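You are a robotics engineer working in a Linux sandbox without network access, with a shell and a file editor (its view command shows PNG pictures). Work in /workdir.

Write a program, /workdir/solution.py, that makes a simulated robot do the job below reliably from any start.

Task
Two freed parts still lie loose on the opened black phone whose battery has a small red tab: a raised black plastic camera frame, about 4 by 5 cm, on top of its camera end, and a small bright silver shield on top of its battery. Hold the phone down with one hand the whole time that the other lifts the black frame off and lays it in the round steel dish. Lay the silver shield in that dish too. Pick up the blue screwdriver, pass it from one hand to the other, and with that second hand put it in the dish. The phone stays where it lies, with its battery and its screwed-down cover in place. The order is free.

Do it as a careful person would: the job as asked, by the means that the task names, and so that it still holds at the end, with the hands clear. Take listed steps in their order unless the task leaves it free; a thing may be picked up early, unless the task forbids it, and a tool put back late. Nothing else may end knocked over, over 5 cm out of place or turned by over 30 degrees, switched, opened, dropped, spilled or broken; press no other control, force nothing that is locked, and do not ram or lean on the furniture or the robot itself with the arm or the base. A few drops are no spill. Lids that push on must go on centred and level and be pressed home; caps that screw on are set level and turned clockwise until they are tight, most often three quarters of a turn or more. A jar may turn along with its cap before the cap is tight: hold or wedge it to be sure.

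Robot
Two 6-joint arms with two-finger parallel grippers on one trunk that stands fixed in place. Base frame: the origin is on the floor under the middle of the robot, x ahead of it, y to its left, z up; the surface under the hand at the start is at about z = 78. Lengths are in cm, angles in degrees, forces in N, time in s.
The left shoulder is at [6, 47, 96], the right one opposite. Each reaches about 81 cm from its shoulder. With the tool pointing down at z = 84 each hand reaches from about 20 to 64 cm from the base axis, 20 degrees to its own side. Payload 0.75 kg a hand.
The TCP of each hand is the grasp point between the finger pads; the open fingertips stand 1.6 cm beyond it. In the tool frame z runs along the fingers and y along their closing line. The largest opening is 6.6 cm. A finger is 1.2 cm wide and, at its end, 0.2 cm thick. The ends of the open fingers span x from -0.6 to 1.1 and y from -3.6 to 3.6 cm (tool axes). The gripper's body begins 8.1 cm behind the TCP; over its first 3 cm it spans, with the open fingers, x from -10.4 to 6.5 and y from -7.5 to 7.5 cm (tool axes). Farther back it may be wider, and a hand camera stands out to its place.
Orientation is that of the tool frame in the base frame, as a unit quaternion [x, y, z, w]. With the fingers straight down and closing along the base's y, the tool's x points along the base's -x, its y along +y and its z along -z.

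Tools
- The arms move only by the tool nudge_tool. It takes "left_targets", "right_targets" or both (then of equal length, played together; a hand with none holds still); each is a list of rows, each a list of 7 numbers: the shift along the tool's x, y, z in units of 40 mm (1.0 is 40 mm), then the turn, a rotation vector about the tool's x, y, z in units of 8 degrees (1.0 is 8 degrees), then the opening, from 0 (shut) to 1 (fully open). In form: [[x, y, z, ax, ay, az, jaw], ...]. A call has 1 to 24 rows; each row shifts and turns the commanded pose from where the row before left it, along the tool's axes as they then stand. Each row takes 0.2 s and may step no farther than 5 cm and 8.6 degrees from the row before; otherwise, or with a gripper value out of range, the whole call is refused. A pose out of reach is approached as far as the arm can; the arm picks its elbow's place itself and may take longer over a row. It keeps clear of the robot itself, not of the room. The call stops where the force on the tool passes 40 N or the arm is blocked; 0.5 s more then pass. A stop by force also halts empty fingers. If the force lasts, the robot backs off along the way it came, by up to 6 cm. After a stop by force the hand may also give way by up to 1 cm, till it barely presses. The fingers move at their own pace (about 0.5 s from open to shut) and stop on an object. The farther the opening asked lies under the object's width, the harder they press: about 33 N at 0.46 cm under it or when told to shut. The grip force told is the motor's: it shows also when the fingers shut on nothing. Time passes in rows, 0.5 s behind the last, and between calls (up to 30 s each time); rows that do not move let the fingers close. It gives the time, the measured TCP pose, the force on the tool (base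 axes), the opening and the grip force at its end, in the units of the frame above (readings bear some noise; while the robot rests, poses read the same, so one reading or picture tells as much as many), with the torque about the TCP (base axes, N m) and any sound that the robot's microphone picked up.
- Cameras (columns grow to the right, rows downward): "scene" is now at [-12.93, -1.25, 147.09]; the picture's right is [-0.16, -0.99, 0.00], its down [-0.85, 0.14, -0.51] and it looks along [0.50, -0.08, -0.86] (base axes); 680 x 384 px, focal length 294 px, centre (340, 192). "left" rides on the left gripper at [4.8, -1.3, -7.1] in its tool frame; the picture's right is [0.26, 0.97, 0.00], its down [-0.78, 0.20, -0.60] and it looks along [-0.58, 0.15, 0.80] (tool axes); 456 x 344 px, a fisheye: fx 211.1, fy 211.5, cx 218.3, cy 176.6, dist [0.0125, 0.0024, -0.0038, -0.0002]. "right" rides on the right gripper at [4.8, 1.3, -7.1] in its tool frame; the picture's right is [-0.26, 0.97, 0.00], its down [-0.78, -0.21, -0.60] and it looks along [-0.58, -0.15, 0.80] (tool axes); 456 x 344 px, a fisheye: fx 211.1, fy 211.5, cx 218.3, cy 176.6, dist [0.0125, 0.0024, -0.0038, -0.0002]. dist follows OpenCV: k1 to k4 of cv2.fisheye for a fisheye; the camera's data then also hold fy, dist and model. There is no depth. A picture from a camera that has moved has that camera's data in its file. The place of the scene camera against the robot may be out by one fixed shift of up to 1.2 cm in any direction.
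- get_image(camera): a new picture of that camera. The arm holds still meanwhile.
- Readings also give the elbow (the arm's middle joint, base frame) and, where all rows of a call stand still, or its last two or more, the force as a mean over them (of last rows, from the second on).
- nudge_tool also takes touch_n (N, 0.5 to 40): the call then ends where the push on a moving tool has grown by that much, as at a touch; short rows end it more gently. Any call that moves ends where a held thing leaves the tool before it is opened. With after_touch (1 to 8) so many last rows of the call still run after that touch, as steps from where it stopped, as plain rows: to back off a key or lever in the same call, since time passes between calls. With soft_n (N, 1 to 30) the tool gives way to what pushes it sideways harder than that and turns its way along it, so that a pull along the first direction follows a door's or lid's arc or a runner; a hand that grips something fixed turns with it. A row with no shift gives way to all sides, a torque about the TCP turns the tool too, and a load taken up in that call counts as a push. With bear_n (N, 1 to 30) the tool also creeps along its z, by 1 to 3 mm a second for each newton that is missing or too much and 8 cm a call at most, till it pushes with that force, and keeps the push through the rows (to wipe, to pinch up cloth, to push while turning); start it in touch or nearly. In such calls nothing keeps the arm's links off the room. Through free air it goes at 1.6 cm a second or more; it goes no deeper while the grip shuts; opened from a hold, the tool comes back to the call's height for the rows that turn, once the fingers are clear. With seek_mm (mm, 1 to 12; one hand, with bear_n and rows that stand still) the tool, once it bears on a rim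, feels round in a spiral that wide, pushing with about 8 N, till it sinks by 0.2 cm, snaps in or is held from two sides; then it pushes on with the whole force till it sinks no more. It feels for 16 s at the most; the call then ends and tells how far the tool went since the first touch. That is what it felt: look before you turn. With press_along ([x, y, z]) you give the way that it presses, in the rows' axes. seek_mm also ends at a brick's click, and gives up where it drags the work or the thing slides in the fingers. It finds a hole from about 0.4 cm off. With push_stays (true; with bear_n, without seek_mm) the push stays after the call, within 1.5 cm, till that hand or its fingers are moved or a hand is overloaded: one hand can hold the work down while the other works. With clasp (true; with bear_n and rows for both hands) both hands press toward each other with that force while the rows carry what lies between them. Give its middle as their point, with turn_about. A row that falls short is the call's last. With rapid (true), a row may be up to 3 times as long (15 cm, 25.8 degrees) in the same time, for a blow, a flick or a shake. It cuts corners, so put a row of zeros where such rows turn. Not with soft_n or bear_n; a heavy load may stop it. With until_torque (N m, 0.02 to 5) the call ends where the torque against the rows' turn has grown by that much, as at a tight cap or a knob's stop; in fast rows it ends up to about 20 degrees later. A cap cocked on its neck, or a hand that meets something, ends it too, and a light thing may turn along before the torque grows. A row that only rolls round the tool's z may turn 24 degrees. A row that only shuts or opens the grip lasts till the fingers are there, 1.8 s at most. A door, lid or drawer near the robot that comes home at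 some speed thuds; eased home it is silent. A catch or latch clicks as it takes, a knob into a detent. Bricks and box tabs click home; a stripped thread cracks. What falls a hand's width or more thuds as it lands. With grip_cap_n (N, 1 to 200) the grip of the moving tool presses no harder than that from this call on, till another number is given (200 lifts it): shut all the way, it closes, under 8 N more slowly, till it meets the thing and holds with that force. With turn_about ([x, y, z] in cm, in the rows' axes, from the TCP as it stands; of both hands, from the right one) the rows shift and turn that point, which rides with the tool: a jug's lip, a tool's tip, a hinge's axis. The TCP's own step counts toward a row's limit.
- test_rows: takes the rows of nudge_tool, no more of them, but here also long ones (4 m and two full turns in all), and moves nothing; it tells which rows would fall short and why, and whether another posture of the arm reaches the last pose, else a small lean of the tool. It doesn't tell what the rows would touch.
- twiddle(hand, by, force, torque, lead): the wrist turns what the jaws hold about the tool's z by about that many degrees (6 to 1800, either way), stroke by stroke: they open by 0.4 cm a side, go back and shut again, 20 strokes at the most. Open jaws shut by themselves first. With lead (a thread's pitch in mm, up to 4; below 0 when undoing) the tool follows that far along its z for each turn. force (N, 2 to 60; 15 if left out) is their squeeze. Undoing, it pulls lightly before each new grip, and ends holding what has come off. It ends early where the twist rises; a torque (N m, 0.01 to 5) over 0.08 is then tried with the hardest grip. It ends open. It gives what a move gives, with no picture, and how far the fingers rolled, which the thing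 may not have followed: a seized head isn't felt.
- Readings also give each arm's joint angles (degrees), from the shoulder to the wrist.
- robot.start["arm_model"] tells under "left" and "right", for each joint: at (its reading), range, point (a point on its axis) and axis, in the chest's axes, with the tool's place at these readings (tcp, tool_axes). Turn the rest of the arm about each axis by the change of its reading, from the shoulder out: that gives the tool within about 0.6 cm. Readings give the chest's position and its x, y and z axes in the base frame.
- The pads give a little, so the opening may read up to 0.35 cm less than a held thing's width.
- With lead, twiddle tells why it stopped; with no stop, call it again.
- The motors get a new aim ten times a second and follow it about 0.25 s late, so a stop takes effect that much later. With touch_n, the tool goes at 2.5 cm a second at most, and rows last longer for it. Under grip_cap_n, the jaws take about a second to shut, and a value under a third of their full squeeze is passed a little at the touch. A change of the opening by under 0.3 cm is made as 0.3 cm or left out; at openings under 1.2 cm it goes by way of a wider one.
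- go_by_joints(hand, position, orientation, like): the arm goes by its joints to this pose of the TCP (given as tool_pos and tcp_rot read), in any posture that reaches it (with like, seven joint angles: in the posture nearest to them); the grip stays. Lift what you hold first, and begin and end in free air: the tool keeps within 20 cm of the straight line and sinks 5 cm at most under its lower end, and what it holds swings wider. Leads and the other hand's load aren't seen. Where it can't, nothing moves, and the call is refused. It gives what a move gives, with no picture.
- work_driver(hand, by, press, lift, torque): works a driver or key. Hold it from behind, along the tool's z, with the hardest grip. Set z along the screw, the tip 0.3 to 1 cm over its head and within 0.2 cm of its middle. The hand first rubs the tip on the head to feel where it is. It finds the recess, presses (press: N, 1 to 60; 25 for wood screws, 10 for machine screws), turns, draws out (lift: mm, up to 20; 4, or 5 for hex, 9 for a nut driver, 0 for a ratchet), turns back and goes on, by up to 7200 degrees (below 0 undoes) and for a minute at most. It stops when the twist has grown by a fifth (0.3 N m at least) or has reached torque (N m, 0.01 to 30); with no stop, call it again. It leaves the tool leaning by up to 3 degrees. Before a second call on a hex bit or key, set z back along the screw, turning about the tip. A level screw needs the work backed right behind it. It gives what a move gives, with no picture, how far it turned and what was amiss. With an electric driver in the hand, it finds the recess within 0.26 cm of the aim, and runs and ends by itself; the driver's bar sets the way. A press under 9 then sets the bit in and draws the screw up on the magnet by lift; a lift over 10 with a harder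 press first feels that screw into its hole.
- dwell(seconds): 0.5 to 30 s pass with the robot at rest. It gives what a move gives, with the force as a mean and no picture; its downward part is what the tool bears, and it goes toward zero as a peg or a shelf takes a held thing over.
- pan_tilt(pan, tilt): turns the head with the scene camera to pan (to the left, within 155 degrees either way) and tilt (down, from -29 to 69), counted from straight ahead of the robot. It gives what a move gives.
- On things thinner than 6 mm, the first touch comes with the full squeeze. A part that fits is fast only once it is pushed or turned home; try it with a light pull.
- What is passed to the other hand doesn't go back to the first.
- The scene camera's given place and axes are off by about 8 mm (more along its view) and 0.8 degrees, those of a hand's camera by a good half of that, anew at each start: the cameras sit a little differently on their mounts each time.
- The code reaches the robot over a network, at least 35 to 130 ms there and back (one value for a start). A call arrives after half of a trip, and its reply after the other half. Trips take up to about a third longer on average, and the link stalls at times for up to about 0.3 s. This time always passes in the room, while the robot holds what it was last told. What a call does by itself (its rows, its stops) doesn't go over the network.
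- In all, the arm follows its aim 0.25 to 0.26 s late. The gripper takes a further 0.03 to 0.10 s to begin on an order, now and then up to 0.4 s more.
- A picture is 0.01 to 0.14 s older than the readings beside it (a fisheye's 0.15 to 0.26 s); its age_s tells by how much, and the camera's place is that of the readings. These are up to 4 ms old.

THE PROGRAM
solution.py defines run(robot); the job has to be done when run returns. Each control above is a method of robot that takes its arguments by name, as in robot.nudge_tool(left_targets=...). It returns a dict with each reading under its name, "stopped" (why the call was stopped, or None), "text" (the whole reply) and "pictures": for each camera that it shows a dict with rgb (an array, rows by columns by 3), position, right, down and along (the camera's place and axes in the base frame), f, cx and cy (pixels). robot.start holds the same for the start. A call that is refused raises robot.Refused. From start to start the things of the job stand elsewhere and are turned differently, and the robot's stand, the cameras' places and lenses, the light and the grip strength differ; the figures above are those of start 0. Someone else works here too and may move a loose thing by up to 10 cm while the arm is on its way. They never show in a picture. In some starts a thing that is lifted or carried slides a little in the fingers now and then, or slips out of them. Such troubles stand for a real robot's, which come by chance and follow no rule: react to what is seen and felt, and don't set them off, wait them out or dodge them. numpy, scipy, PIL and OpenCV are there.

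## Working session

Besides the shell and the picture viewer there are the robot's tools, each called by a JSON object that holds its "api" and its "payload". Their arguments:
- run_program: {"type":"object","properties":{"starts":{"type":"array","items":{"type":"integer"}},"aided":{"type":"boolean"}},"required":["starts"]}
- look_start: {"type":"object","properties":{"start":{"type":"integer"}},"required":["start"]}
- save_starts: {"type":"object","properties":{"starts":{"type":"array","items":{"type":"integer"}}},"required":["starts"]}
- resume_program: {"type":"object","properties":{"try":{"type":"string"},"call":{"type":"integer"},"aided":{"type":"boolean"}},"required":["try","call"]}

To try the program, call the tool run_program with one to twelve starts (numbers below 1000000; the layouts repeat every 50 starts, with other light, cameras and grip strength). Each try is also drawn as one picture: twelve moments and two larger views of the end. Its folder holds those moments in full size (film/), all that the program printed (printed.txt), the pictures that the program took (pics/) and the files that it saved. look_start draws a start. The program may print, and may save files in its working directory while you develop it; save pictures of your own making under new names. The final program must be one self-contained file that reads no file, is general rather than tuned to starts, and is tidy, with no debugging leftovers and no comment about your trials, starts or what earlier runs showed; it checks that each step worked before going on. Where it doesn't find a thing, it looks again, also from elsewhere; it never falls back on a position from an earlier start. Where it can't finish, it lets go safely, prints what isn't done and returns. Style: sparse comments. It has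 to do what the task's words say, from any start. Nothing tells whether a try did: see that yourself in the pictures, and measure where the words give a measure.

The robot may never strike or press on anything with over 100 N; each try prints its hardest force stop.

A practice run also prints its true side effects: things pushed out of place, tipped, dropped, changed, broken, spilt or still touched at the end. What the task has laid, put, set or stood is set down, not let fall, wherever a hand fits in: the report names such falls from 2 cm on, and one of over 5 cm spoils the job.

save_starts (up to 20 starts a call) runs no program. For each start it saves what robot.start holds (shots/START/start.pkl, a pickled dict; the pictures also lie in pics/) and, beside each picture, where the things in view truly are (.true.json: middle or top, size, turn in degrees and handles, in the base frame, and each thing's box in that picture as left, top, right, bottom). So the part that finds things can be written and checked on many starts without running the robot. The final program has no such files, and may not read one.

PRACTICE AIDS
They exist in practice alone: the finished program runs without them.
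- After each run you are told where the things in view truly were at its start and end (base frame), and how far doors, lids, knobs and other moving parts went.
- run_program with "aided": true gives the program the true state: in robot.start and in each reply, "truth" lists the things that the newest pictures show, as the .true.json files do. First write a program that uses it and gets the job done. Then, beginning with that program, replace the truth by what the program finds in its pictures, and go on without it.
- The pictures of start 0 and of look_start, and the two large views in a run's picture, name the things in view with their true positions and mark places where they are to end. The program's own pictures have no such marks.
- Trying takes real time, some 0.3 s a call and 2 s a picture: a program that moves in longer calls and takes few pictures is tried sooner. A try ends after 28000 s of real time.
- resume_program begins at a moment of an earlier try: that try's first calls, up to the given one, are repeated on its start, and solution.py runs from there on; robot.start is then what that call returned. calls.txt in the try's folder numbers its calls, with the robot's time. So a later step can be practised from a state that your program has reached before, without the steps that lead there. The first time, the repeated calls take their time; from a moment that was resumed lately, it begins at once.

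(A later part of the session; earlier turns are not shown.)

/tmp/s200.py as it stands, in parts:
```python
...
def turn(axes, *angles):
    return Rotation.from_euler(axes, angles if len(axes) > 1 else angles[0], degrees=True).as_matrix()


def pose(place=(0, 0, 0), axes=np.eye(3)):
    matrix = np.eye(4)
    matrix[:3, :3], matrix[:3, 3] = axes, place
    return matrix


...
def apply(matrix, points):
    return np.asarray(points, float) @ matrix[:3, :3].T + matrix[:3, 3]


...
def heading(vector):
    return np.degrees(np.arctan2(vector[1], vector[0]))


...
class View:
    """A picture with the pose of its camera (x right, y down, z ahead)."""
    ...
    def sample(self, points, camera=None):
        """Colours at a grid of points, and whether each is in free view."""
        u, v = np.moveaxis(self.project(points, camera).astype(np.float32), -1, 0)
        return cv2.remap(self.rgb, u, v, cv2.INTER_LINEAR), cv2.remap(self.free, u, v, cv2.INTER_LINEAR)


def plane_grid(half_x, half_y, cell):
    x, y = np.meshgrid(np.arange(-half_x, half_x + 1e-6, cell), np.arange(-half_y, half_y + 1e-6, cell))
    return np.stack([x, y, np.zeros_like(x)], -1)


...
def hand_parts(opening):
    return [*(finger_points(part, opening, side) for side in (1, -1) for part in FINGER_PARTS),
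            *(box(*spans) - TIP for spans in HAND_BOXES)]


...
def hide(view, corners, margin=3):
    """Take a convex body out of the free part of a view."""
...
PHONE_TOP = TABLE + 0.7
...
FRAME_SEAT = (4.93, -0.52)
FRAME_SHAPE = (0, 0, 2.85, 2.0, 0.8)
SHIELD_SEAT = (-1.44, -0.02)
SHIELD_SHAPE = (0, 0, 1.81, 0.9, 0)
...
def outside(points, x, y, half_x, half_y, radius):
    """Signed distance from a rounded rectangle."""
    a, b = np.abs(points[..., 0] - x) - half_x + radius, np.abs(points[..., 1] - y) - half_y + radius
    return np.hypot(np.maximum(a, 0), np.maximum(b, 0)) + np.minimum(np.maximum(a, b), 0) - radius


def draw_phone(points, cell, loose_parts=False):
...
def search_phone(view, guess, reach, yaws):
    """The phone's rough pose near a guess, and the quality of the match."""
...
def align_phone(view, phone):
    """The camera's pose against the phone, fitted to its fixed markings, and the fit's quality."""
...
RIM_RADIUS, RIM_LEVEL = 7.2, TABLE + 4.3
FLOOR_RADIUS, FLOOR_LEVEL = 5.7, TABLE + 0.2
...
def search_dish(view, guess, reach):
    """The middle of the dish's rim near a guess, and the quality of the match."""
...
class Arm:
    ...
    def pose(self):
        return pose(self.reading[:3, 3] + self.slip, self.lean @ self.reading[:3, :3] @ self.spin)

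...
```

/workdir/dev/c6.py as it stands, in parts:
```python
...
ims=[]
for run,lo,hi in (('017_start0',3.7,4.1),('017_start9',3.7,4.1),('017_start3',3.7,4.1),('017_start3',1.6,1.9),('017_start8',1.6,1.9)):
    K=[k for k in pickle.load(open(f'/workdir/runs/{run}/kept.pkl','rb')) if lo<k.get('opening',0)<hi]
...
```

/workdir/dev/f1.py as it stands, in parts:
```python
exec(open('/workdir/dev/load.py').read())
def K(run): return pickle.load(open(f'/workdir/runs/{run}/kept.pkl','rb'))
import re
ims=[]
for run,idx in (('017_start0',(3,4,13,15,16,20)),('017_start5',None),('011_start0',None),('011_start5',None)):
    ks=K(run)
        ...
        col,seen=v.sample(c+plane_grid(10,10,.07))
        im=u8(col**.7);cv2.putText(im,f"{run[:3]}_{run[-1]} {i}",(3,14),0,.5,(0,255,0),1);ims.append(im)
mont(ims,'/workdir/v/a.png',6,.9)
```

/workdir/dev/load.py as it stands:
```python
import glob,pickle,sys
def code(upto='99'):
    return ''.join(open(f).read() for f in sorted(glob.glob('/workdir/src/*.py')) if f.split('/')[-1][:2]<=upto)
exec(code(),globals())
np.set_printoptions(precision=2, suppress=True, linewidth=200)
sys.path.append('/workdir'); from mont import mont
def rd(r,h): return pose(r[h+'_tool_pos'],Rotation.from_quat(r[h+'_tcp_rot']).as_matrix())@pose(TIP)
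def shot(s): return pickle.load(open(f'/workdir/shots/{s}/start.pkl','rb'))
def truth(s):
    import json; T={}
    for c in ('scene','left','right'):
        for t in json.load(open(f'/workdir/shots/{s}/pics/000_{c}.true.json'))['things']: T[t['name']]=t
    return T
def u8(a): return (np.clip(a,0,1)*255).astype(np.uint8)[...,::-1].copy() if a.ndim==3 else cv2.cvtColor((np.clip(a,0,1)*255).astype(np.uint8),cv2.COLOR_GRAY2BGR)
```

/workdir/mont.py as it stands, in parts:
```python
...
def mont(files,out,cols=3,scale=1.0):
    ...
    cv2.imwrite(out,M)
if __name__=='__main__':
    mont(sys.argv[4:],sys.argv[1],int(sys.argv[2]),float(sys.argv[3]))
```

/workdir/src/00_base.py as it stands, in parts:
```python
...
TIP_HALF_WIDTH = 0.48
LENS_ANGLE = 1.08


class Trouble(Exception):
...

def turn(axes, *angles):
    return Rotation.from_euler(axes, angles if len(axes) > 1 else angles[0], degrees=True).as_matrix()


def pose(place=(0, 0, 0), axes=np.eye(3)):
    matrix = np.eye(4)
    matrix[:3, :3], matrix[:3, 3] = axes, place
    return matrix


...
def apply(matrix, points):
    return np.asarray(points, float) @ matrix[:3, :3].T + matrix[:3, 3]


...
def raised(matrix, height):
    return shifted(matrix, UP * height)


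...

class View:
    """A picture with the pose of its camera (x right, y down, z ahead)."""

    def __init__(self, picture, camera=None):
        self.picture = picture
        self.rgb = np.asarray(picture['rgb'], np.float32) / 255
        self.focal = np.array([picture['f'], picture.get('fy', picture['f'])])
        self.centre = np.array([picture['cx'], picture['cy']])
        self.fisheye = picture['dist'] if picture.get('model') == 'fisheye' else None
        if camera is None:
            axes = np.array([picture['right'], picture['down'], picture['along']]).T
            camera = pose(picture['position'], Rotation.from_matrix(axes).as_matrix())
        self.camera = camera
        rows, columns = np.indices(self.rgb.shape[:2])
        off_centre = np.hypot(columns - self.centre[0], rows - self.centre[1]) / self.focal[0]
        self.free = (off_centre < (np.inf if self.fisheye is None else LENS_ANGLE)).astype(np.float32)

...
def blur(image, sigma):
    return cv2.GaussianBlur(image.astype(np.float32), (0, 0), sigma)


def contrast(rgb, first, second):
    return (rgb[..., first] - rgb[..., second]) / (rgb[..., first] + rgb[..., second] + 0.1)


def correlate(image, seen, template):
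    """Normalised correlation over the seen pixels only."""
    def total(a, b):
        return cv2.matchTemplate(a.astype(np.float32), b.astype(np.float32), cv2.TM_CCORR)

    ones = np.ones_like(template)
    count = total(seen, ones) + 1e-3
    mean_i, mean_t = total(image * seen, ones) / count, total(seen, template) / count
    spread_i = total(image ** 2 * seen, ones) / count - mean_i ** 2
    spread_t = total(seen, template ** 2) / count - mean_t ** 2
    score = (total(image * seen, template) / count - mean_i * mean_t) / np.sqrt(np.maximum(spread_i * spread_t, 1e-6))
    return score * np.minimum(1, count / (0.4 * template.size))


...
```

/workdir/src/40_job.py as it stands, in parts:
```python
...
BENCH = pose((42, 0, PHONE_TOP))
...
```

View /workdir/v/a.png

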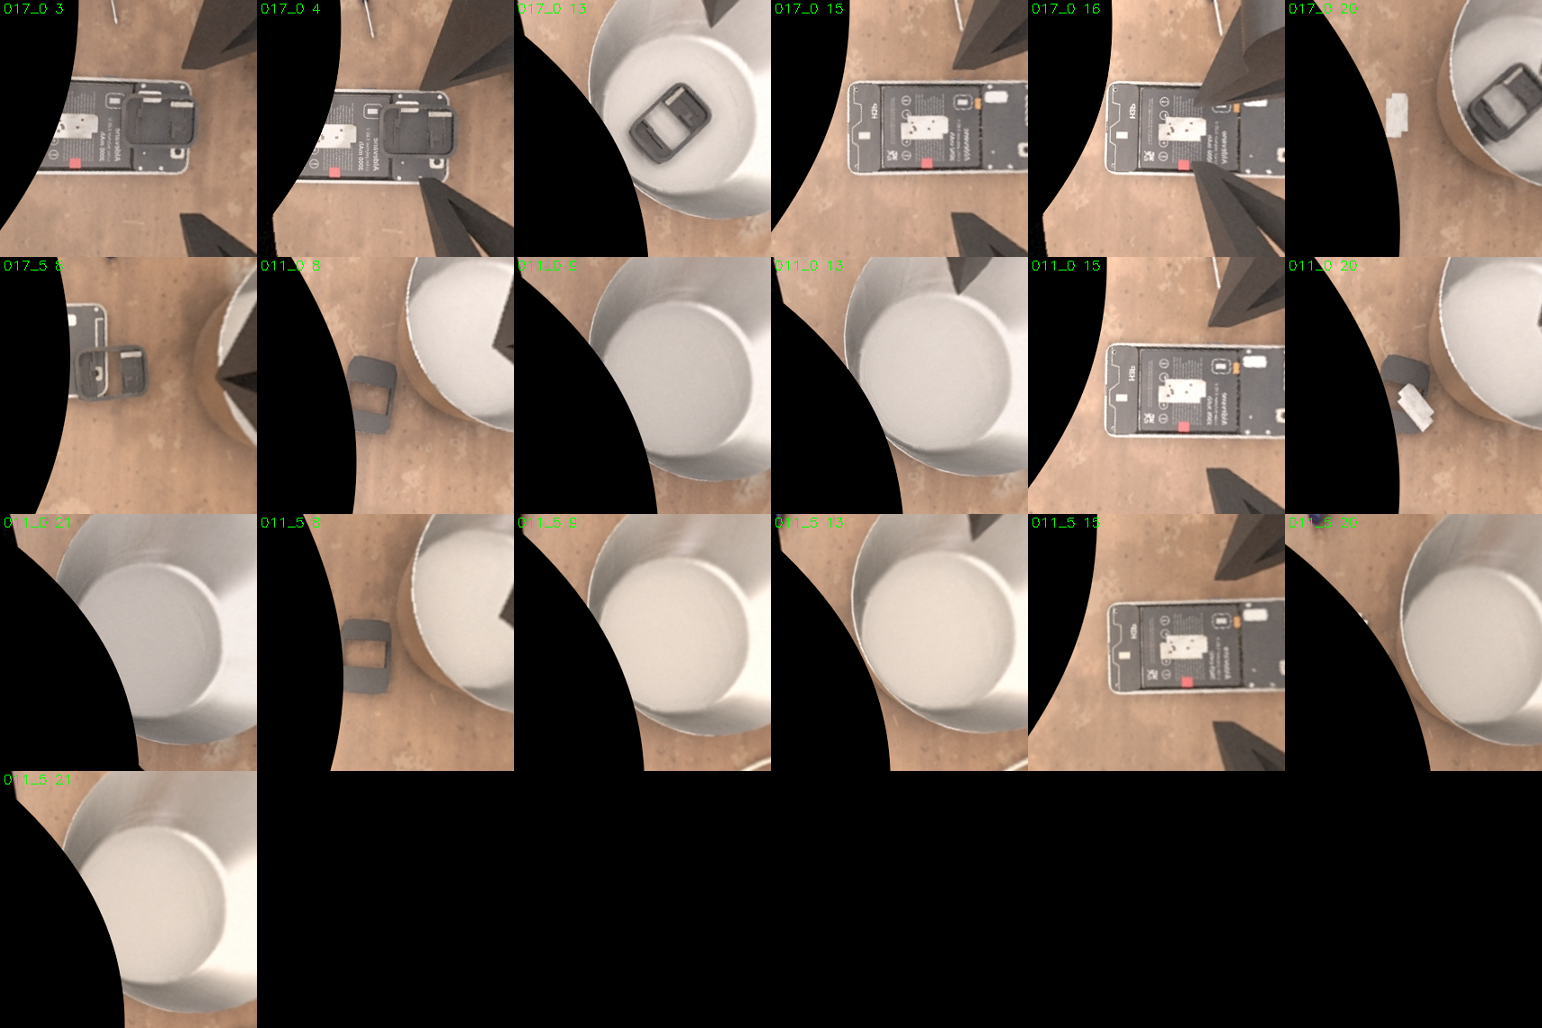

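```bash
cd /workdir && cat > dev/f2.py <<'EOF'
exec(open('/workdir/dev/load.py').read())
def K(run): return pickle.load(open(f'/workdir/runs/{run}/kept.pkl','rb'))
ims=[]
for run,i in (('017_start3',-1),('017_start8',-1),('011_start7',-1),('011_start3',-1),('017_start3',-2),('017_start8',-2)):
    ks=K(run);k=ks[i];v=View(k['picture'],k['camera']);c=k['pose'][:3,3].copy();c[2]=78.3
    col,seen=v.sample(c+plane_grid(7,7,.035))
    im=u8(col);cv2.putText(im,f"{run[:3]}_{run[-1]} {i}",(3,14),0,.5,(0,255,0),1);ims.append(im)
# seats
for run,i,seat in (('017_start0',5,FRAME_SEAT),('017_start0',17,SHIELD_SEAT)):
    ks=K(run);k=ks[i];v=View(k['picture'],k['camera'])
    ph,_=search_phone(v,pose((35.4,10.7,78.7)),4,range(-12,13,4));cam,q=align_phone(v,ph)
    col,seen=v.sample(np.array([*seat,.3 if seat is FRAME_SEAT else .1])+plane_grid(4,4,.02),cam)
    im=u8(col**.6)
    for t in range(0,401,50): cv2.line(im,(t,0),(t,8),(0,255,0));cv2.line(im,(0,t),(8,t),(0,255,0))
    ims.append(im)
mont(ims,'/workdir/v/a.png',4,1)
EOF
rm -f v/a.png; python3 dev/f2.py
```

```text
(no output)
```

View /workdir/v/a.png

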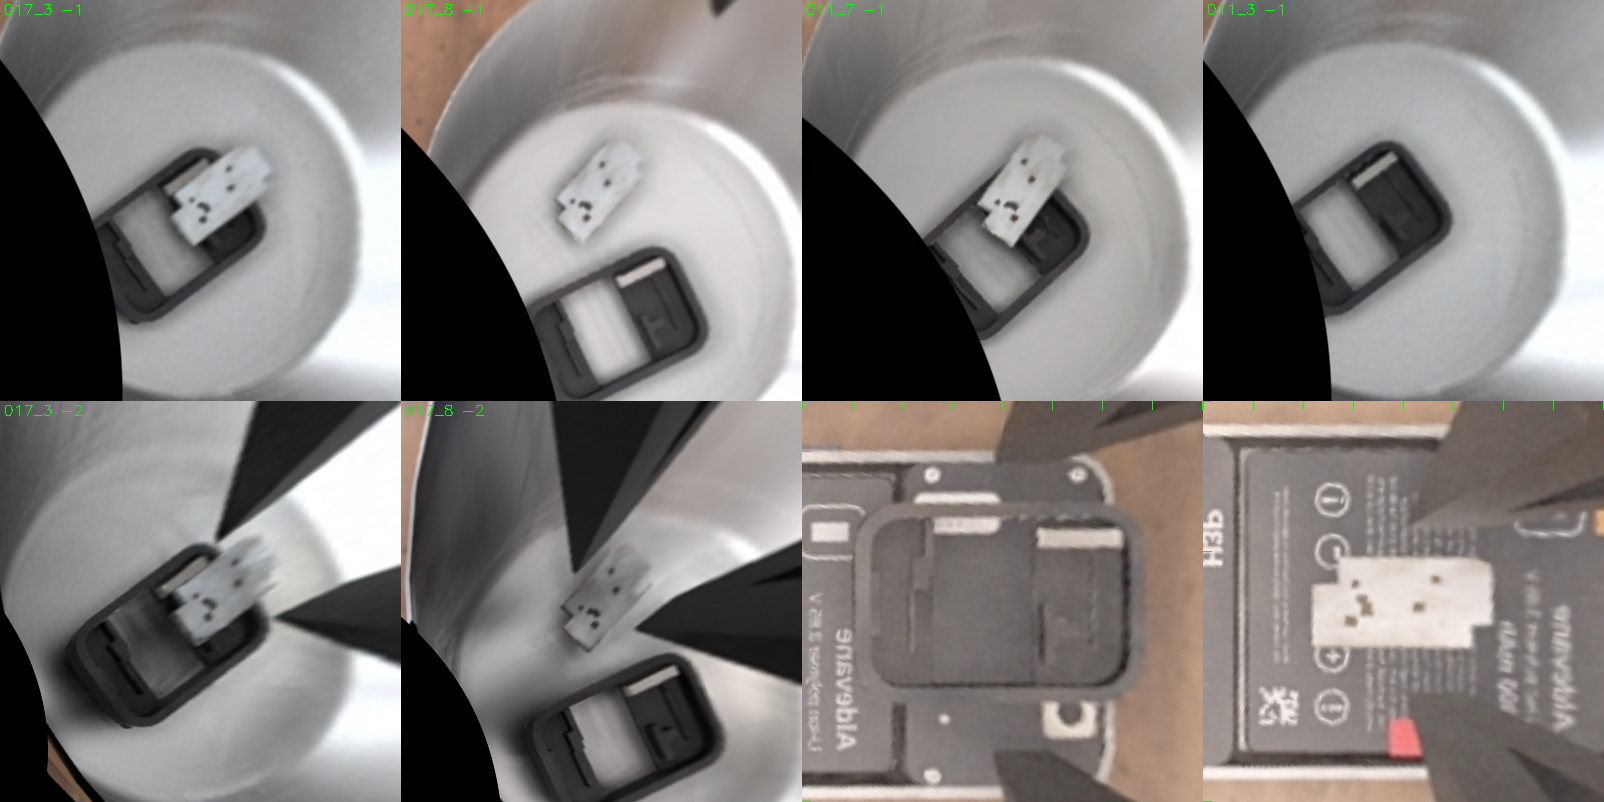

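```bash
cd /workdir && cat > dev/f3.py <<'EOF'
exec(open('/workdir/dev/load.py').read())
def K(run): return pickle.load(open(f'/workdir/runs/{run}/kept.pkl','rb'))
ims=[]
for run in ('018_start0','018_start5','018_start7','018_start9'):
  for i in (1,2):
    k=K(run)[i];v=View(k['picture'],k['camera']);P=k['pose'];c=P[:3,3].copy();c[2]=78.5
    F=pose(c,turn('z',heading(-P[:3,0])))
    col,seen=v.sample(apply(F,plane_grid(9,3,.023)))
    im=u8(col**.8)
    for t in range(-9,10): x=int((t+9)/.023);cv2.line(im,(x,0),(x,8),(0,255,0))
    ims.append(im)
mont(ims,'/workdir/v/a.png',2,1)
EOF
rm -f v/a.png; python3 dev/f3.py; python3 - <<'EOF'
import json,glob
import numpy as np
for s in range(40):
    T={}
    for c in ('scene','left','right'):
        for t in json.load(open(f'/workdir/shots/{s}/pics/000_{c}.true.json'))['things']: T[t['name']]=t
    g=lambda n:(T[n]['centre'][:2] if n in T else None)
    print(s,g('opened phone'),g('steel parts dish'),g('blue screwdriver'),T.get('blue screwdriver',{}).get('yaw'),end=' | ' if s%2==0 else '\n')
EOF
```

```text
0 [36.0, 10.0] [53.9, 0.9] [36.1, -3.0] 166.0 | 1 [41.0, 5.0] [62.0, 6.2] [52.6, -10.6] -8.0
2 [36.0, 0.0] [57.2, -5.3] [30.7, -21.1] 146.0 | 3 [36.0, 10.0] [60.4, 5.6] [29.8, -6.5] -84.0
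4 [36.0, 5.0] [56.4, -1.9] [33.7, -11.7] -11.0 | 5 [36.0, 5.0] [57.2, 5.4] [44.7, -8.2] 11.0
6 [41.0, 10.0] [60.0, 4.7] [43.1, -8.5] -52.0 | 7 [36.0, 10.0] [54.5, -0.5] [36.3, -1.3] -39.0
8 [36.0, 10.0] [57.4, 8.7] [43.5, -12.4] -55.0 | 9 [36.0, 5.0] [55.9, 2.1] [34.7, -10.1] -94.0
10 [36.0, 0.0] [58.8, -6.3] [27.9, -21.7] 58.0 | 11 [36.0, 0.0] [57.5, -7.2] [37.3, -10.3] -85.0
12 [36.0, 0.0] [58.6, -5.8] [43.3, -16.5] 168.0 | 13 [36.0, 5.0] [55.7, 0.4] [35.5, -5.3] -71.0
14 [36.0, 5.0] [56.1, -5.9] [39.3, -7.5] 79.0 | 15 [36.0, 5.0] [56.6, -3.8] [25.8, -13.4] -112.0
16 [36.0, 5.0] [59.6, 1.5] [26.1, -13.5] -79.0 | 17 [36.0, 5.0] [57.4, 4.3] [26.6, -3.9] 106.0
18 [36.0, 5.0] [57.8, 4.8] [27.5, -15.0] 52.0 | 19 [36.0, 0.0] [54.7, -7.2] [34.2, -21.6] -171.0
20 [36.0, 15.0] [59.1, 9.7] [31.6, 0.5] -90.0 | 21 [36.0, 5.0] [55.3, -6.8] [36.7, -2.9] 68.0
22 [36.0, 10.0] [58.1, 0.9] [25.8, -10.6] 110.0 | 23 [36.0, 10.0] [55.3, 6.3] [40.4, 0.0] -119.0
24 [36.0, 5.0] [57.3, 2.7] [27.4, -5.7] 60.0 | 25 [36.0, 5.0] [56.3, 0.6] [40.4, -14.0] 165.0
26 [36.0, 5.0] [54.4, -0.2] [26.3, -19.7] 30.0 | 27 [36.0, 5.0] [55.9, -3.4] [33.1, -17.5] 136.0
28 [36.0, 0.0] [58.0, -0.4] [28.5, -18.3] -10.0 | 29 [36.0, 15.0] [60.9, 9.2] [24.1, 2.8] 7.0
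30 [41.0, 10.0] [65.1, 8.1] [41.4, -8.0] -47.0 | 31 [36.0, 0.0] [57.6, -5.9] [43.4, -19.3] 2.0
32 [36.0, 5.0] [59.1, 3.0] [39.7, -2.8] 116.0 | 33 [41.0, 5.0] [60.5, 3.3] [40.1, -3.8] 66.0
34 [36.0, 0.0] [58.9, -4.7] [26.9, -11.9] -177.0 | 35 [41.0, 0.0] [60.1, -3.2] [39.8, -14.4] 5.0
36 [36.0, 5.0] [60.6, 2.5] [41.3, -8.0] 52.0 | 37 [41.0, 10.0] [64.7, 9.3] [30.7, -9.9] 168.0
38 [36.0, 5.0] [57.8, 1.4] [26.8, -2.7] -100.0 | 39 [36.0, 5.0] [56.2, -3.8] [26.3, -3.2] -114.0
```

View /workdir/v/a.png

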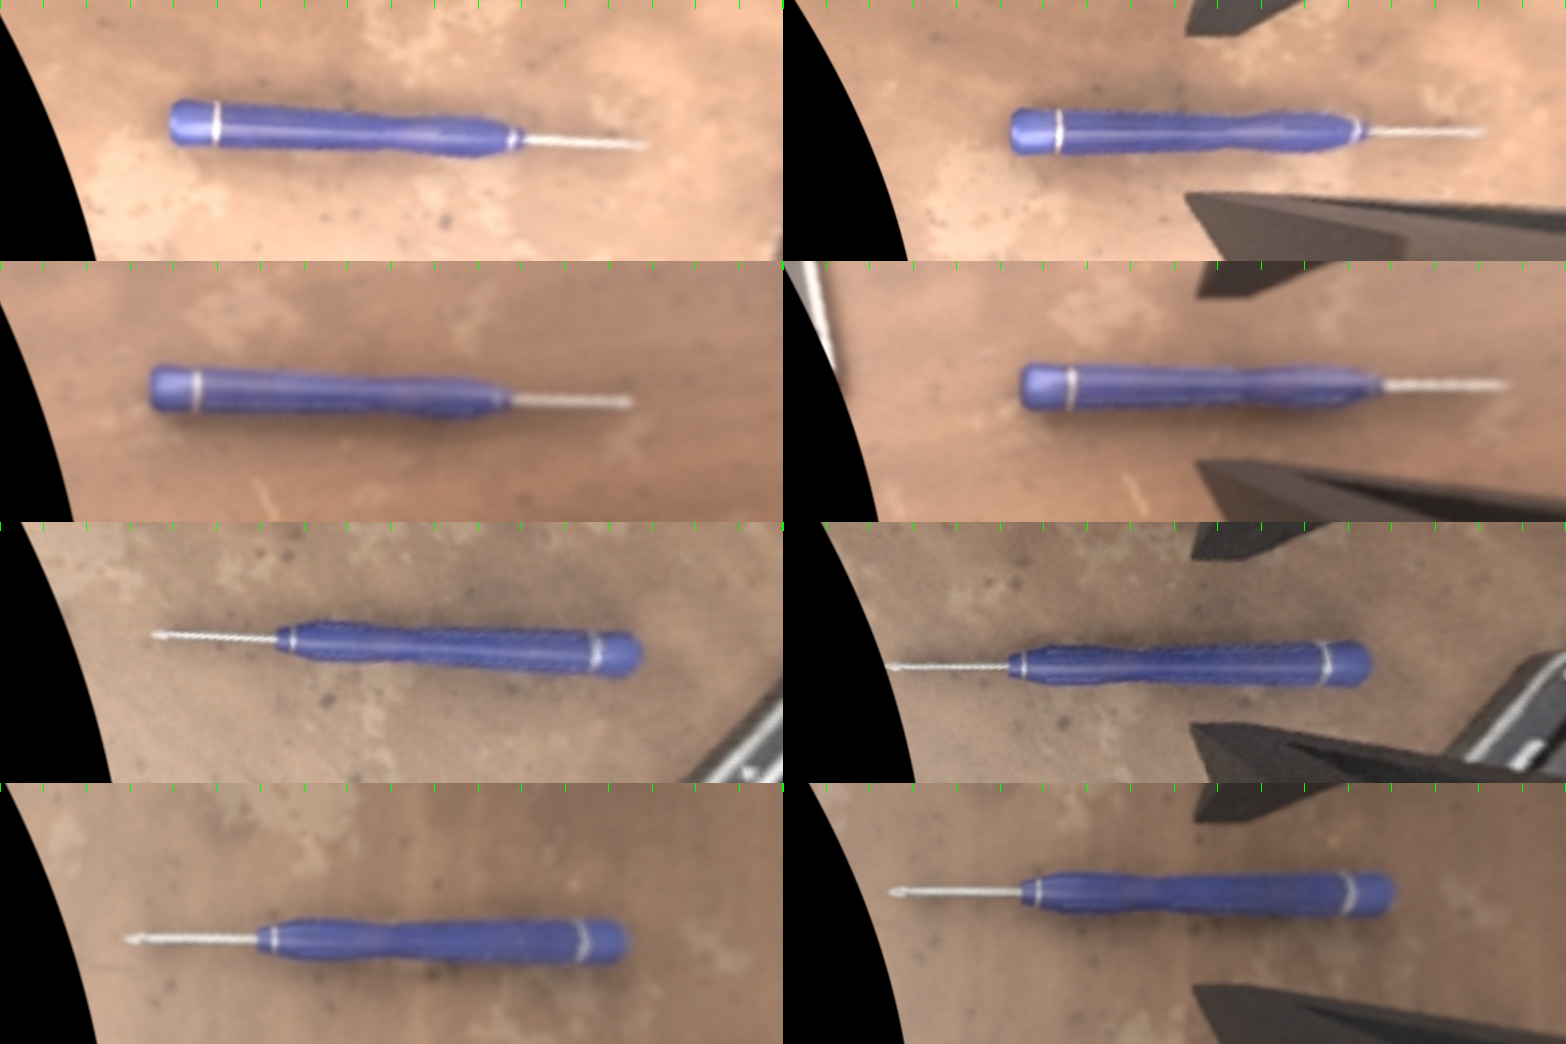

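```bash
cd /workdir && cp -r src src_old1 && python3 -c "import scipy,numpy,cv2,sys;print(scipy.__version__,numpy.__version__,cv2.__version__,sys.version)" && python3 - <<'EOF'
import re
s=open('src/00_base.py').read()
s=s.replace('''def turn(axes, *angles):
    return Rotation.from_euler(axes, angles if len(axes) > 1 else angles[0], degrees=True).as_matrix()


def pose(place=(0, 0, 0), axes=np.eye(3)):
    matrix = np.eye(4)
    matrix[:3, :3], matrix[:3, 3] = axes, place
    return matrix
''','''def combinations(*ranges):
    """One array for each range, such that together they run through all combinations."""
    return [values.ravel() for values in np.meshgrid(*ranges)]


def turn(axes, *angles):
    return Rotation.from_euler(axes, np.stack(np.broadcast_arrays(*angles), -1), degrees=True).as_matrix()


def pose(place=(0, 0, 0), axes=np.eye(3)):
    matrix = np.zeros(np.broadcast_shapes(np.shape(place)[:-1], axes.shape[:-2]) + (4, 4))
    matrix[..., :3, :3], matrix[..., :3, 3], matrix[..., 3, 3] = axes, place, 1
    return matrix
''')
s=s.replace('''    return np.asarray(points, float) @ matrix[:3, :3].T + matrix[:3, 3]
''','''    """One pose applied to any points, or a row of poses to one point."""
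    if matrix.ndim > 2:
        return matrix[:, :3, :3] @ np.asarray(points, float) + matrix[:, :3, 3]
    return np.asarray(points, float) @ matrix[:3, :3].T + matrix[:3, 3]
''')
s=s.replace('''class View:
''','''def contrast(rgb, first, second):
    return (rgb[..., first] - rgb[..., second]) / (rgb[..., first] + rgb[..., second] + 0.1)


def ramp(value, zero, one):
    return np.clip((value - zero) / (one - zero), 0, 1)


def balanced(rgb):
    """The picture without its camera's exposure and colour cast, judged by the wood."""
    wood = (np.abs(contrast(rgb, 0, 2) - 0.27) < 0.15) & (contrast(rgb, 0, 1) > 0.04) & (rgb[..., 0] > 0.3)
    return rgb * (WOOD / np.median(rgb[wood], axis=0)).astype(np.float32) if wood.sum() > 500 else rgb


class View:
''')
s=s.replace('''def contrast(rgb, first, second):
    return (rgb[..., first] - rgb[..., second]) / (rgb[..., first] + rgb[..., second] + 0.1)


def correlate''','''def correlate''')
s=s.replace("self.rgb = np.asarray(picture['rgb'], np.float32) / 255","self.rgb = balanced(np.asarray(picture['rgb'], np.float32) / 255)")
s=s.replace("LENS_ANGLE = 1.08\n","LENS_ANGLE = 1.08\nWOOD = np.array([0.66, 0.49, 0.39])\n")
open('src/00_base.py','w').write(s)
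EOF
cat > dev/g1.py <<'EOF'
exec(open('/workdir/dev/load.py').read())
import glob
M=[];Fg=[]
for s in range(40):
    S=shot(s)
    for c in ('scene','left','right'):
        rgb=S['pictures'][c]['rgb'].astype(np.float32)/255
        wood=(np.abs(contrast(rgb,0,2)-.27)<.15)&(contrast(rgb,0,1)>.04)&(rgb[...,0]>.3)
        m=np.median(rgb[wood],0);M.append([*m,wood.mean(),contrast(m,0,2),contrast(m,0,1)])
M=np.array(M);print(np.percentile(M,[0,5,50,95,100],axis=0))
# neutral check on dish floor and phone
for f in sorted(glob.glob('runs/01[17]_*/kept.pkl')):
    ks=pickle.load(open(f,'rb'))
    if len(ks)<10: continue
    out=[]
    for i in (8,9,13):
        k=ks[i];v=View(k['picture'],k['camera']);d,q=search_dish(v,k['pose'][:3,3],10)
        col,seen=v.sample(np.array([*d[:2],78.2])+plane_grid(3,3,.2));out.append(np.percentile(col[seen>0],75,axis=0))
    print(f[5:15],*out)
EOF
python3 dev/g1.py
```

```text
1.16.1 2.3.5 4.12.0 3.13.15 (main, Aug  5 2026, 12:25:43) [GCC 15.3.0]
[[0.38 0.3  0.24 0.18 0.17 0.09]
 [0.53 0.38 0.29 0.2  0.19 0.11]
 [0.6  0.45 0.36 0.34 0.23 0.13]
 [0.75 0.58 0.46 0.54 0.27 0.16]
 [0.86 0.64 0.53 0.57 0.28 0.17]]
011_start0 [0.81 0.76 0.75] [0.82 0.79 0.78] [0.81 0.76 0.76]
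011_start3 [0.86 0.85 0.86] [0.86 0.84 0.83] [0.82 0.8  0.79]
011_start5 [0.86 0.83 0.83] [0.87 0.83 0.83] [0.87 0.83 0.82]
011_start7 [0.71 0.68 0.67] [0.78 0.75 0.73] [0.73 0.7  0.68]
017_start0 [0.8  0.76 0.76] [0.8  0.75 0.75] [0.73 0.69 0.68]
017_start3 [0.87 0.85 0.86] [0.87 0.85 0.84] [0.81 0.78 0.77]
017_start8 [0.85 0.82 0.82] [0.85 0.84 0.82] [0.79 0.77 0.75]
017_start9 [0.82 0.79 0.79] [0.86 0.82 0.82] [0.8  0.76 0.76]
```

```bash
cd /workdir && sed -i 's/^WOOD = .*/WOOD = np.array([0.63, 0.485, 0.39])/' src/00_base.py && cat > src/24_things.py <<'EOF'
# ---------------------------------------------------------------- the loose things

def darkness(colour):
    return ramp(colour.mean(-1), 0.46, 0.27) * ramp(contrast(colour, 0, 2), 0.2, 0.12) * (1 - blueness(colour))


def blueness(colour):
    return ramp(contrast(colour, 2, 1), 0.03, 0.13) * ramp(contrast(colour, 0, 1), -0.2, -0.1)


def silveriness(colour):
    return np.maximum(colour[..., 2] - 1.5 * np.maximum(colour[..., 0] - colour[..., 2], 0), 0.3)


def standing_out(image, seen, cell):
    """1 just inside a bright patch's edge and -1 just outside it."""
    near, wide = (blur(image * seen, s / cell) / (blur(seen, s / cell) + 1e-4) for s in (0.06, 0.3))
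    return np.tanh((near - wide) / 0.015)


def within(distance, cell):
    return ramp(distance, cell / 2, -cell / 2)


class Thing:
    """Something that goes into the dish. Its frame lies under its middle, with x along its length.

    A picture from above is searched for it by laying its weights over the picture's evidence.
    """

    def __init__(self):
        self.pose = None
        self.laid = False

    def match(self, view, guess, reach, yaws, cell, backdrop):
        """The best pose near a guess and its score. backdrop(view, points) tells what else is there."""
        half = cell * np.ceil(self.radius / cell)
        reach = cell * np.ceil(reach / cell)
        points = apply(raised(guess, self.face), plane_grid(half + reach, half + reach, cell))
        colour, seen = view.sample(points)
        expected, usable = backdrop(view, points)
        seen = (seen * usable).astype(np.float32)
        evidence = (np.dstack(self.evidence(colour, seen, expected, cell)) * seen[..., None]).astype(np.float32)
        best = (guess, -np.inf)
        for yaw in yaws:
            weights = np.dstack(self.weights(plane_grid(half, half, cell) @ turn('z', yaw), cell))
            score = cv2.matchTemplate(evidence, weights.astype(np.float32), cv2.TM_CCORR) * cell ** 2
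            _, value, _, (i, j) = cv2.minMaxLoc(score)
            if value > best[1]:
                best = (guess @ pose((i * cell - reach, j * cell - reach, 0), turn('z', yaw)), value)
        return best


class Frame(Thing):
    name, radius, face, thickness, least_score = 'black frame', 4.0, 0.25, 0.4, 1.0
    window, bar = (-0.37, 0, 1.02, 1.68, 0), (1.58, -1.3, 0.86, 0.2, 0)

    def evidence(self, colour, seen, expected, cell):
        dark = blur(darkness(colour), 0.08 / cell)
        model = blur(darkness(expected), 0.08 / cell)
        return np.maximum(dark - model, 0), np.maximum(model - dark, 0), 1 - np.maximum(dark, model)

    def weights(self, points, cell):
        edge = outside(points, *FRAME_SHAPE)
        bar = within(outside(points, *self.bar), cell)
        solid = within(edge, cell) - within(outside(points, *self.window), cell)
        return 1.5 * solid - 0.5 * within(edge - 0.7, cell), 2 * bar, bar - solid


class Shield(Thing):
    name, radius, face, thickness, least_score = 'silver shield', 2.4, 0.1, 0.1, 2.0

    def evidence(self, colour, seen, expected, cell):
        silver = silveriness(colour)
        return standing_out(silver, seen, cell), ramp(silver, 0.45, 0.32)

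    def weights(self, points, cell):
        edge = outside(points, *SHIELD_SHAPE[:4], 0.6)
        return 2 * within(edge, cell) - within(edge + 0.3, cell) - within(edge - 0.25, cell), -within(edge, cell)


class Driver(Thing):
    name, radius, face, thickness, least_score = 'blue screwdriver', 7.2, 0.5, 1.0, 2.5
    # Radius of the handle along its length, and where the shaft ends.
    profile = np.array([(-4.15, 0.3), (-3.9, 0.52), (0.3, 0.49), (1.05, 0.41), (2.0, 0.48), (2.9, 0.47), (4.15, 0.22)]).T
    tip, ring = 7.05, -3.05

    def evidence(self, colour, seen, expected, cell):
        return blueness(colour), standing_out(silveriness(colour), seen, cell)

    def weights(self, points, cell):
        x, y = points[..., 0], np.abs(points[..., 1])
        edge = np.maximum(y - np.interp(x, *self.profile), np.abs(x) - self.profile[0, -1])
        handle = within(edge, cell) * (1 - within(np.abs(x - self.ring) - 0.08, cell))
        shaft = within(np.maximum(self.profile[0, -1] - x, x - self.tip), cell)
        return 2 * handle - within(edge - 0.6, cell), shaft * (2 * within(y - 0.12, cell) - within(y - 0.24, cell))


EOF
cat > dev/g2.py <<'EOF'
exec(open('/workdir/dev/load.py').read())
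import glob,time
def mk(phone,dish):
    def backdrop(view,points):
        eye=view.camera[:3,3]
        at=lambda z: eye+(points-eye)*(z-eye[2])/(points[...,2:]-eye[2])
        q=apply(np.linalg.inv(phone),at(PHONE_TOP));cell=np.linalg.norm(points[0,1]-points[0,0])
        exp=np.repeat(draw_phone(q,cell)[...,None],3,-1)
        r=lambda z:np.linalg.norm((at(z)-dish)[...,:2],axis=-1)
        return exp,(r(RIM_LEVEL)>RIM_RADIUS+.4)|((r(FLOOR_LEVEL)<FLOOR_RADIUS+.3)&(r(RIM_LEVEL)<RIM_RADIUS-.3))
    return backdrop
def fix(k):
    v=View(k['picture'],k['camera'])
    for part in hand_parts(k['opening'])[:4]: hide(v,apply(k['pose'],part))
    return v
if __name__=='__main__':
  F,S,D=Frame(),Shield(),Driver()
  for f in sorted(glob.glob('runs/01[17]_*/kept.pkl'))+sorted(glob.glob('runs/020_*/kept.pkl')):
    ks=pickle.load(open(f,'rb'))
    if len(ks)<5: continue
    v=View(ks[0]['picture']);ph0,q=search_phone(v,BENCH,24,range(-12,13,6));dish,_=search_dish(v,BENCH[:3,3],30)
    for i in (1,3,4,5,15,16):
        if i>=len(ks): continue
        v=fix(ks[i]);ph,_=search_phone(v,ph0,5,range(-12,13,4));cam,q=align_phone(v,ph)
        if q<.85: print('phone?',q);continue
        v.camera=ph@cam;out=[]
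        for T in (F,S):
            t=time.process_time();p,s=T.match(v,ph,8,range(0,360,10),.15,mk(ph,dish));p,s=T.match(v,p,.5,range(-8,9,2),.06,mk(ph,dish));t=time.process_time()-t
            r=np.linalg.inv(ph)@p;out.append('%5.2f %5.2f %5.0f s %5.2f t %.1f'%(r[0,3],r[1,3],heading(r[:3,0]),s,t))
        print(f[5:16],'%2d'%i,'%.2f'%q,' | '.join(out))
EOF
python3 dev/g2.py
```

```text
Traceback (most recent call last):
  File "/workdir/dev/g2.py", line 21, in <module>
    v=View(ks[0]['picture']);ph0,q=search_phone(v,BENCH,24,range(-12,13,6));dish,_=search_dish(v,BENCH[:3,3],30)
                                   ~~~~~~~~~~~~^^^^^^^^^^^^^^^^^^^^^^^^^^^^
  File "<string>", line 335, in search_phone
  File "<string>", line 53, in apply
ValueError: matmul: Input operand 1 has a mismatch in its core dimension 0, with gufunc signature (n?,k),(k,m?)->(n?,m?) (size 257 is different from 3)
```

```bash
cd /workdir && python3 - <<'EOF'
s=open('src/00_base.py').read()
s=s.replace('''    return Rotation.from_euler(axes, np.stack(np.broadcast_arrays(*angles), -1), degrees=True).as_matrix()
''','''    angles = np.stack(np.broadcast_arrays(*angles), -1)
    matrices = Rotation.from_euler(axes, angles.reshape(-1, len(axes)), degrees=True).as_matrix()
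    return matrices.reshape(*angles.shape[:-1], 3, 3)
''')
open('src/00_base.py','w').write(s)
EOF
python3 dev/g2.py
```

```text
011_start0/  1 0.95  5.10 -0.31    -6 s  1.28 t 0.2 | -1.50  0.00    -2 s  3.65 t 0.1
011_start0/  3 0.95  5.01 -0.51     0 s  2.66 t 0.2 | -1.50  0.00     0 s  2.93 t 0.1
011_start0/  4 0.95  5.01 -0.51     0 s  2.86 t 0.2 | -1.50  0.00    -2 s  2.68 t 0.1
011_start0/  5 0.95  5.01 -0.45     0 s  3.25 t 0.2 | -1.50  0.00    -2 s  2.41 t 0.1
011_start0/ 15 0.94  8.44 -4.08   -82 s  7.67 t 0.2 | -1.50  0.00     0 s  3.55 t 0.1
011_start0/ 16 0.95  8.28 -4.05    98 s  3.20 t 0.2 | -1.50  0.00     0 s  3.17 t 0.1
011_start3/  1 0.95  5.01 -0.39    -4 s  2.94 t 0.2 | -1.44  0.00    -2 s  3.83 t 0.1
011_start3/  3 0.94  4.95 -0.45    -2 s  1.56 t 0.3 | -1.50 -0.00    -2 s  3.84 t 0.1
011_start3/  4 0.95  5.01 -0.51     0 s  2.84 t 0.3 | -1.50  0.00    -2 s  2.86 t 0.1
011_start3/  5 0.95  5.04 -0.51     0 s  3.26 t 0.3 | -1.50  0.00    -2 s  2.52 t 0.1
011_start3/ 15 0.95  8.34 -8.66   170 s  0.00 t 0.3 | -1.50 -0.00    -2 s  3.66 t 0.1
011_start3/ 16 0.95  4.71 -2.26    84 s  0.91 t 0.3 | -1.50  0.00     0 s  3.43 t 0.1
011_start5/  1 0.94  5.10 -0.30    -6 s  2.19 t 0.3 | -1.44  0.00    -2 s  3.84 t 0.1
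011_start5/  3 0.95  5.01 -0.45    -2 s  2.67 t 0.3 | -1.50 -0.00    -2 s  3.85 t 0.1
011_start5/  4 0.95  5.01 -0.45    -2 s  3.24 t 0.3 | -1.50  0.00    -2 s  3.24 t 0.1
011_start5/  5 0.94  5.01 -0.45     0 s  3.42 t 0.3 | -1.50  0.00    -2 s  2.93 t 0.1
011_start5/ 15 0.95  6.64 -8.54    -6 s  0.00 t 0.3 | -1.50  0.00     0 s  3.65 t 0.1
011_start5/ 16 0.95  4.75 -2.39    84 s  0.90 t 0.3 | -1.50  0.00     0 s  3.36 t 0.1
011_start7/  1 0.95  5.01 -0.45    -2 s  3.09 t 0.3 | -1.50  0.00    -2 s  3.75 t 0.1
011_start7/  3 0.95  5.01 -0.51    -0 s  2.58 t 0.3 | -1.50  0.00    -2 s  3.17 t 0.1
011_start7/  4 0.94  5.01 -0.51     0 s  2.87 t 0.3 | -1.50  0.00    -2 s  2.62 t 0.1
011_start7/  5 0.95  5.04 -0.51     0 s  3.33 t 0.3 | -1.52 -0.03     2 s  2.13 t 0.1
011_start7/ 15 0.95  8.29 -8.59   164 s  0.00 t 0.3 | -1.50  0.00     0 s  3.53 t 0.1
011_start7/ 16 0.95  4.71 -2.26    84 s  0.91 t 0.3 | -1.50  0.00     2 s  3.34 t 0.1
011_start9/  1 0.93  4.89 -0.51     2 s  1.16 t 0.3 | -1.44  0.00    -2 s  3.74 t 0.2
011_start9/  3 0.94  5.01 -0.45    -2 s  2.39 t 0.3 | -1.50  0.00    -2 s  3.56 t 0.2
011_start9/  4 0.95  5.01 -0.51     0 s  3.15 t 0.3 | -1.50  0.00    -2 s  2.87 t 0.2
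011_start9/  5 0.95  5.04 -0.45     0 s  3.30 t 0.3 | -1.50  0.00     0 s  2.69 t 0.2
017_start0/  1 0.94  5.16 -0.32    -6 s  1.26 t 0.3 | -1.50  0.00    -2 s  3.69 t 0.2
017_start0/  3 0.96  5.01 -0.51     0 s  2.57 t 0.3 | -1.50  0.00     0 s  2.80 t 0.2
017_start0/  4 0.95  5.01 -0.51     0 s  3.02 t 0.3 | -1.50  0.00    -2 s  2.74 t 0.2
017_start0/  5 0.95  5.01 -0.51     0 s  3.28 t 0.3 | -1.50  0.00    -2 s  2.45 t 0.2
017_start0/ 15 0.95  6.35 -8.58   150 s  0.00 t 0.3 | -1.50  0.00    -2 s  3.60 t 0.2
017_start0/ 16 0.95  4.75 -2.39    84 s  0.79 t 0.3 | -1.50  0.00     0 s  3.27 t 0.2
017_start3/  1 0.95  5.03 -0.35    -6 s  2.54 t 0.3 | -1.50  0.00    -2 s  3.77 t 0.2
017_start3/  3 0.95  4.95 -0.45    -2 s  1.65 t 0.3 | -1.50 -0.00    -2 s  3.86 t 0.2
017_start3/  4 0.95  5.01 -0.51     0 s  2.82 t 0.3 | -1.50  0.00    -2 s  3.07 t 0.2
017_start3/  5 0.95  5.01 -0.45    -2 s  3.11 t 0.3 | -1.50  0.00    -2 s  2.60 t 0.2
017_start3/ 15 0.95  8.12 -8.64   160 s  0.00 t 0.3 | -1.44  0.00     0 s  3.67 t 0.2
017_start3/ 16 0.95  4.70 -2.32    84 s  0.96 t 0.3 | -1.50  0.00     0 s  3.39 t 0.2
017_start5/  1 0.94  5.04 -0.39    -2 s  2.17 t 0.3 | -1.44  0.00    -0 s  3.82 t 0.2
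017_start5/  3 0.95  5.01 -0.51     0 s  2.63 t 0.3 | -1.50 -0.00    -2 s  3.77 t 0.1
017_start5/  4 0.95  5.01 -0.51     0 s  3.28 t 0.2 | -1.50  0.00    -2 s  3.19 t 0.1
017_start5/  5 0.95  5.01 -0.45    -2 s  3.46 t 0.2 | -1.50  0.00    -2 s  2.87 t 0.1
017_start8/  1 0.95  5.01 -0.45    -2 s  2.84 t 0.2 | -1.44  0.00    -2 s  3.73 t 0.1
017_start8/  3 0.94  5.01 -0.45    -2 s  2.35 t 0.2 | -1.50  0.00    -2 s  2.45 t 0.1
017_start8/  4 0.95  5.04 -0.51     0 s  3.02 t 0.2 | -1.50  0.00    -2 s  2.56 t 0.1
017_start8/  5 0.95  5.04 -0.45    -2 s  3.37 t 0.2 | -1.50  0.00    -2 s  2.23 t 0.1
017_start8/ 15 0.95  7.56 -8.68   160 s  0.00 t 0.2 | -1.44  0.00    -2 s  3.73 t 0.1
017_start8/ 16 0.95  4.74 -2.40    86 s  0.95 t 0.2 | -1.50  0.00    -0 s  3.25 t 0.1
017_start9/  1 0.93  5.01 -0.45     0 s  1.89 t 0.2 | -1.44  0.00    -2 s  3.92 t 0.1
017_start9/  3 0.94  5.01 -0.45    -2 s  2.22 t 0.2 | -1.50  0.00    -2 s  3.57 t 0.1
017_start9/  4 0.95  5.04 -0.45     0 s  3.01 t 0.2 | -1.50  0.00    -2 s  3.17 t 0.1
017_start9/  5 0.95  5.01 -0.45     0 s  3.40 t 0.3 | -1.50  0.00    -2 s  2.69 t 0.1
017_start9/ 15 0.96  6.54 -8.46     0 s  0.00 t 0.3 | -1.44  0.00    -2 s  3.63 t 0.1
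017_start9/ 16 0.95  4.75 -2.39    86 s  0.94 t 0.3 | -1.50  0.00     0 s  3.38 t 0.1
020_start1/  1 0.90  5.16 -0.51     2 s  3.42 t 0.3 | -1.44  0.00    -2 s  3.66 t 0.1
020_start1/  3 0.95  5.04 -0.51     0 s  2.81 t 0.3 | -1.51 -0.09     4 s  1.80 t 0.2
020_start1/  4 0.95  5.10 -0.51     0 s  3.14 t 0.3 | -1.51 -0.26    12 s  1.44 t 0.2
020_start1/  5 0.95  5.01 -0.51     0 s  3.32 t 0.3 | -1.50  0.00    -2 s  1.92 t 0.2
020_start10  1 0.94  5.01 -0.39    -4 s  2.55 t 0.3 | -1.50  0.00    -2 s  3.69 t 0.1
020_start10  3 0.96  5.04 -0.45    -2 s  3.05 t 0.2 | -0.68  0.85    98 s  1.12 t 0.1
020_start10  4 0.95  5.04 -0.51     0 s  3.48 t 0.2 | -1.52  0.03   178 s  1.67 t 0.1
020_start10  5 0.95  5.04 -0.51     0 s  3.37 t 0.2 | -1.50  0.00    -2 s  1.77 t 0.1
020_start12  1 0.94  5.01 -0.45    -2 s  2.80 t 0.2 | -1.44 -0.00    -2 s  3.75 t 0.1
020_start12  3 0.96  5.01 -0.51     0 s  2.46 t 0.2 | -1.50  0.00    -2 s  1.98 t 0.1
020_start12  4 0.96  5.01 -0.51    -0 s  3.00 t 0.2 | -1.50  0.00    -0 s  1.63 t 0.1
020_start12  5 0.95  5.01 -0.51    -0 s  3.23 t 0.2 | -1.52  0.03   178 s  1.63 t 0.1
020_start6/  1 0.94  5.10 -0.39    -4 s  3.40 t 0.2 | -1.44  0.00    -2 s  3.79 t 0.1
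020_start6/  3 0.95  5.04 -0.45    -2 s  2.73 t 0.2 | -1.50  0.00     0 s  3.10 t 0.1
020_start6/  4 0.95  5.01 -0.51     0 s  3.15 t 0.2 | -1.50 -0.06     2 s  2.58 t 0.1
020_start6/  5 0.95  5.01 -0.51     0 s  3.36 t 0.2 | -1.50  0.00     0 s  2.78 t 0.1
020_start7/  1 0.95  5.04 -0.45    -2 s  2.99 t 0.2 | -1.44  0.00    -2 s  3.70 t 0.1
020_start7/  3 0.95  5.04 -0.51    -0 s  2.64 t 0.2 | -1.50  0.00    -2 s  3.28 t 0.1
020_start7/  4 0.95  5.01 -0.51     0 s  2.84 t 0.3 | -1.50  0.00    -2 s  2.52 t 0.2
020_start7/  5 0.94  5.01 -0.51     0 s  3.35 t 0.3 | -1.50  0.00    -2 s  2.33 t 0.2
020_start8/  1 0.95  5.01 -0.45    -2 s  2.74 t 0.3 | -1.44  0.00    -2 s  3.76 t 0.2
020_start8/  3 0.94  5.01 -0.51     0 s  2.35 t 0.3 | -1.50  0.00     0 s  2.52 t 0.1
020_start8/  4 0.95  5.04 -0.51     0 s  2.98 t 0.3 | -1.50  0.00    -2 s  2.57 t 0.1
020_start8/  5 0.95  5.04 -0.45     0 s  3.49 t 0.3 | -1.50  0.00    -2 s  2.24 t 0.2
```

```bash
cd /workdir && cat > dev/g3.py <<'EOF'
exec(open('/workdir/dev/g2.py').read().split("if __name__")[0])
acc=0;n=0;G=plane_grid(8,4.2,.02)
for f in sorted(glob.glob('runs/01[17]_*/kept.pkl')):
    ks=pickle.load(open(f,'rb'))
    if len(ks)<17 or '011_start0' in f: continue
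    v=View(ks[0]['picture']);ph0,q=search_phone(v,BENCH,24,range(-12,13,6))
    for i in (15,16):
        v=fix(ks[i]);ph,_=search_phone(v,ph0,5,range(-12,13,4));cam,q=align_phone(v,ph)
        c,s=v.sample(G,cam);acc=acc+c*s[...,None];n=n+s[...,None]
A=acc/(n+1e-6);M=draw_phone(G,.05)
a=u8(A);m=u8(M)
for im in (a,m):
    for t in range(-8,9): x=int((t+8)/.02);cv2.line(im,(x,0),(x,10),(0,255,0));cv2.putText(im,str(t),(x+2,22),0,.4,(0,255,0))
    for t in range(-4,5): y=int((t+4.2)/.02);cv2.line(im,(790,y),(800,y),(0,255,0));cv2.putText(im,str(t),(770,y),0,.4,(0,255,0))
mont([a,m,u8(darkness(A)),u8(darkness(np.dstack([M]*3)))],'/workdir/v/a.png',2,1)
EOF
rm -f v/a.png; python3 dev/g3.py
```

```text
(no output)
```

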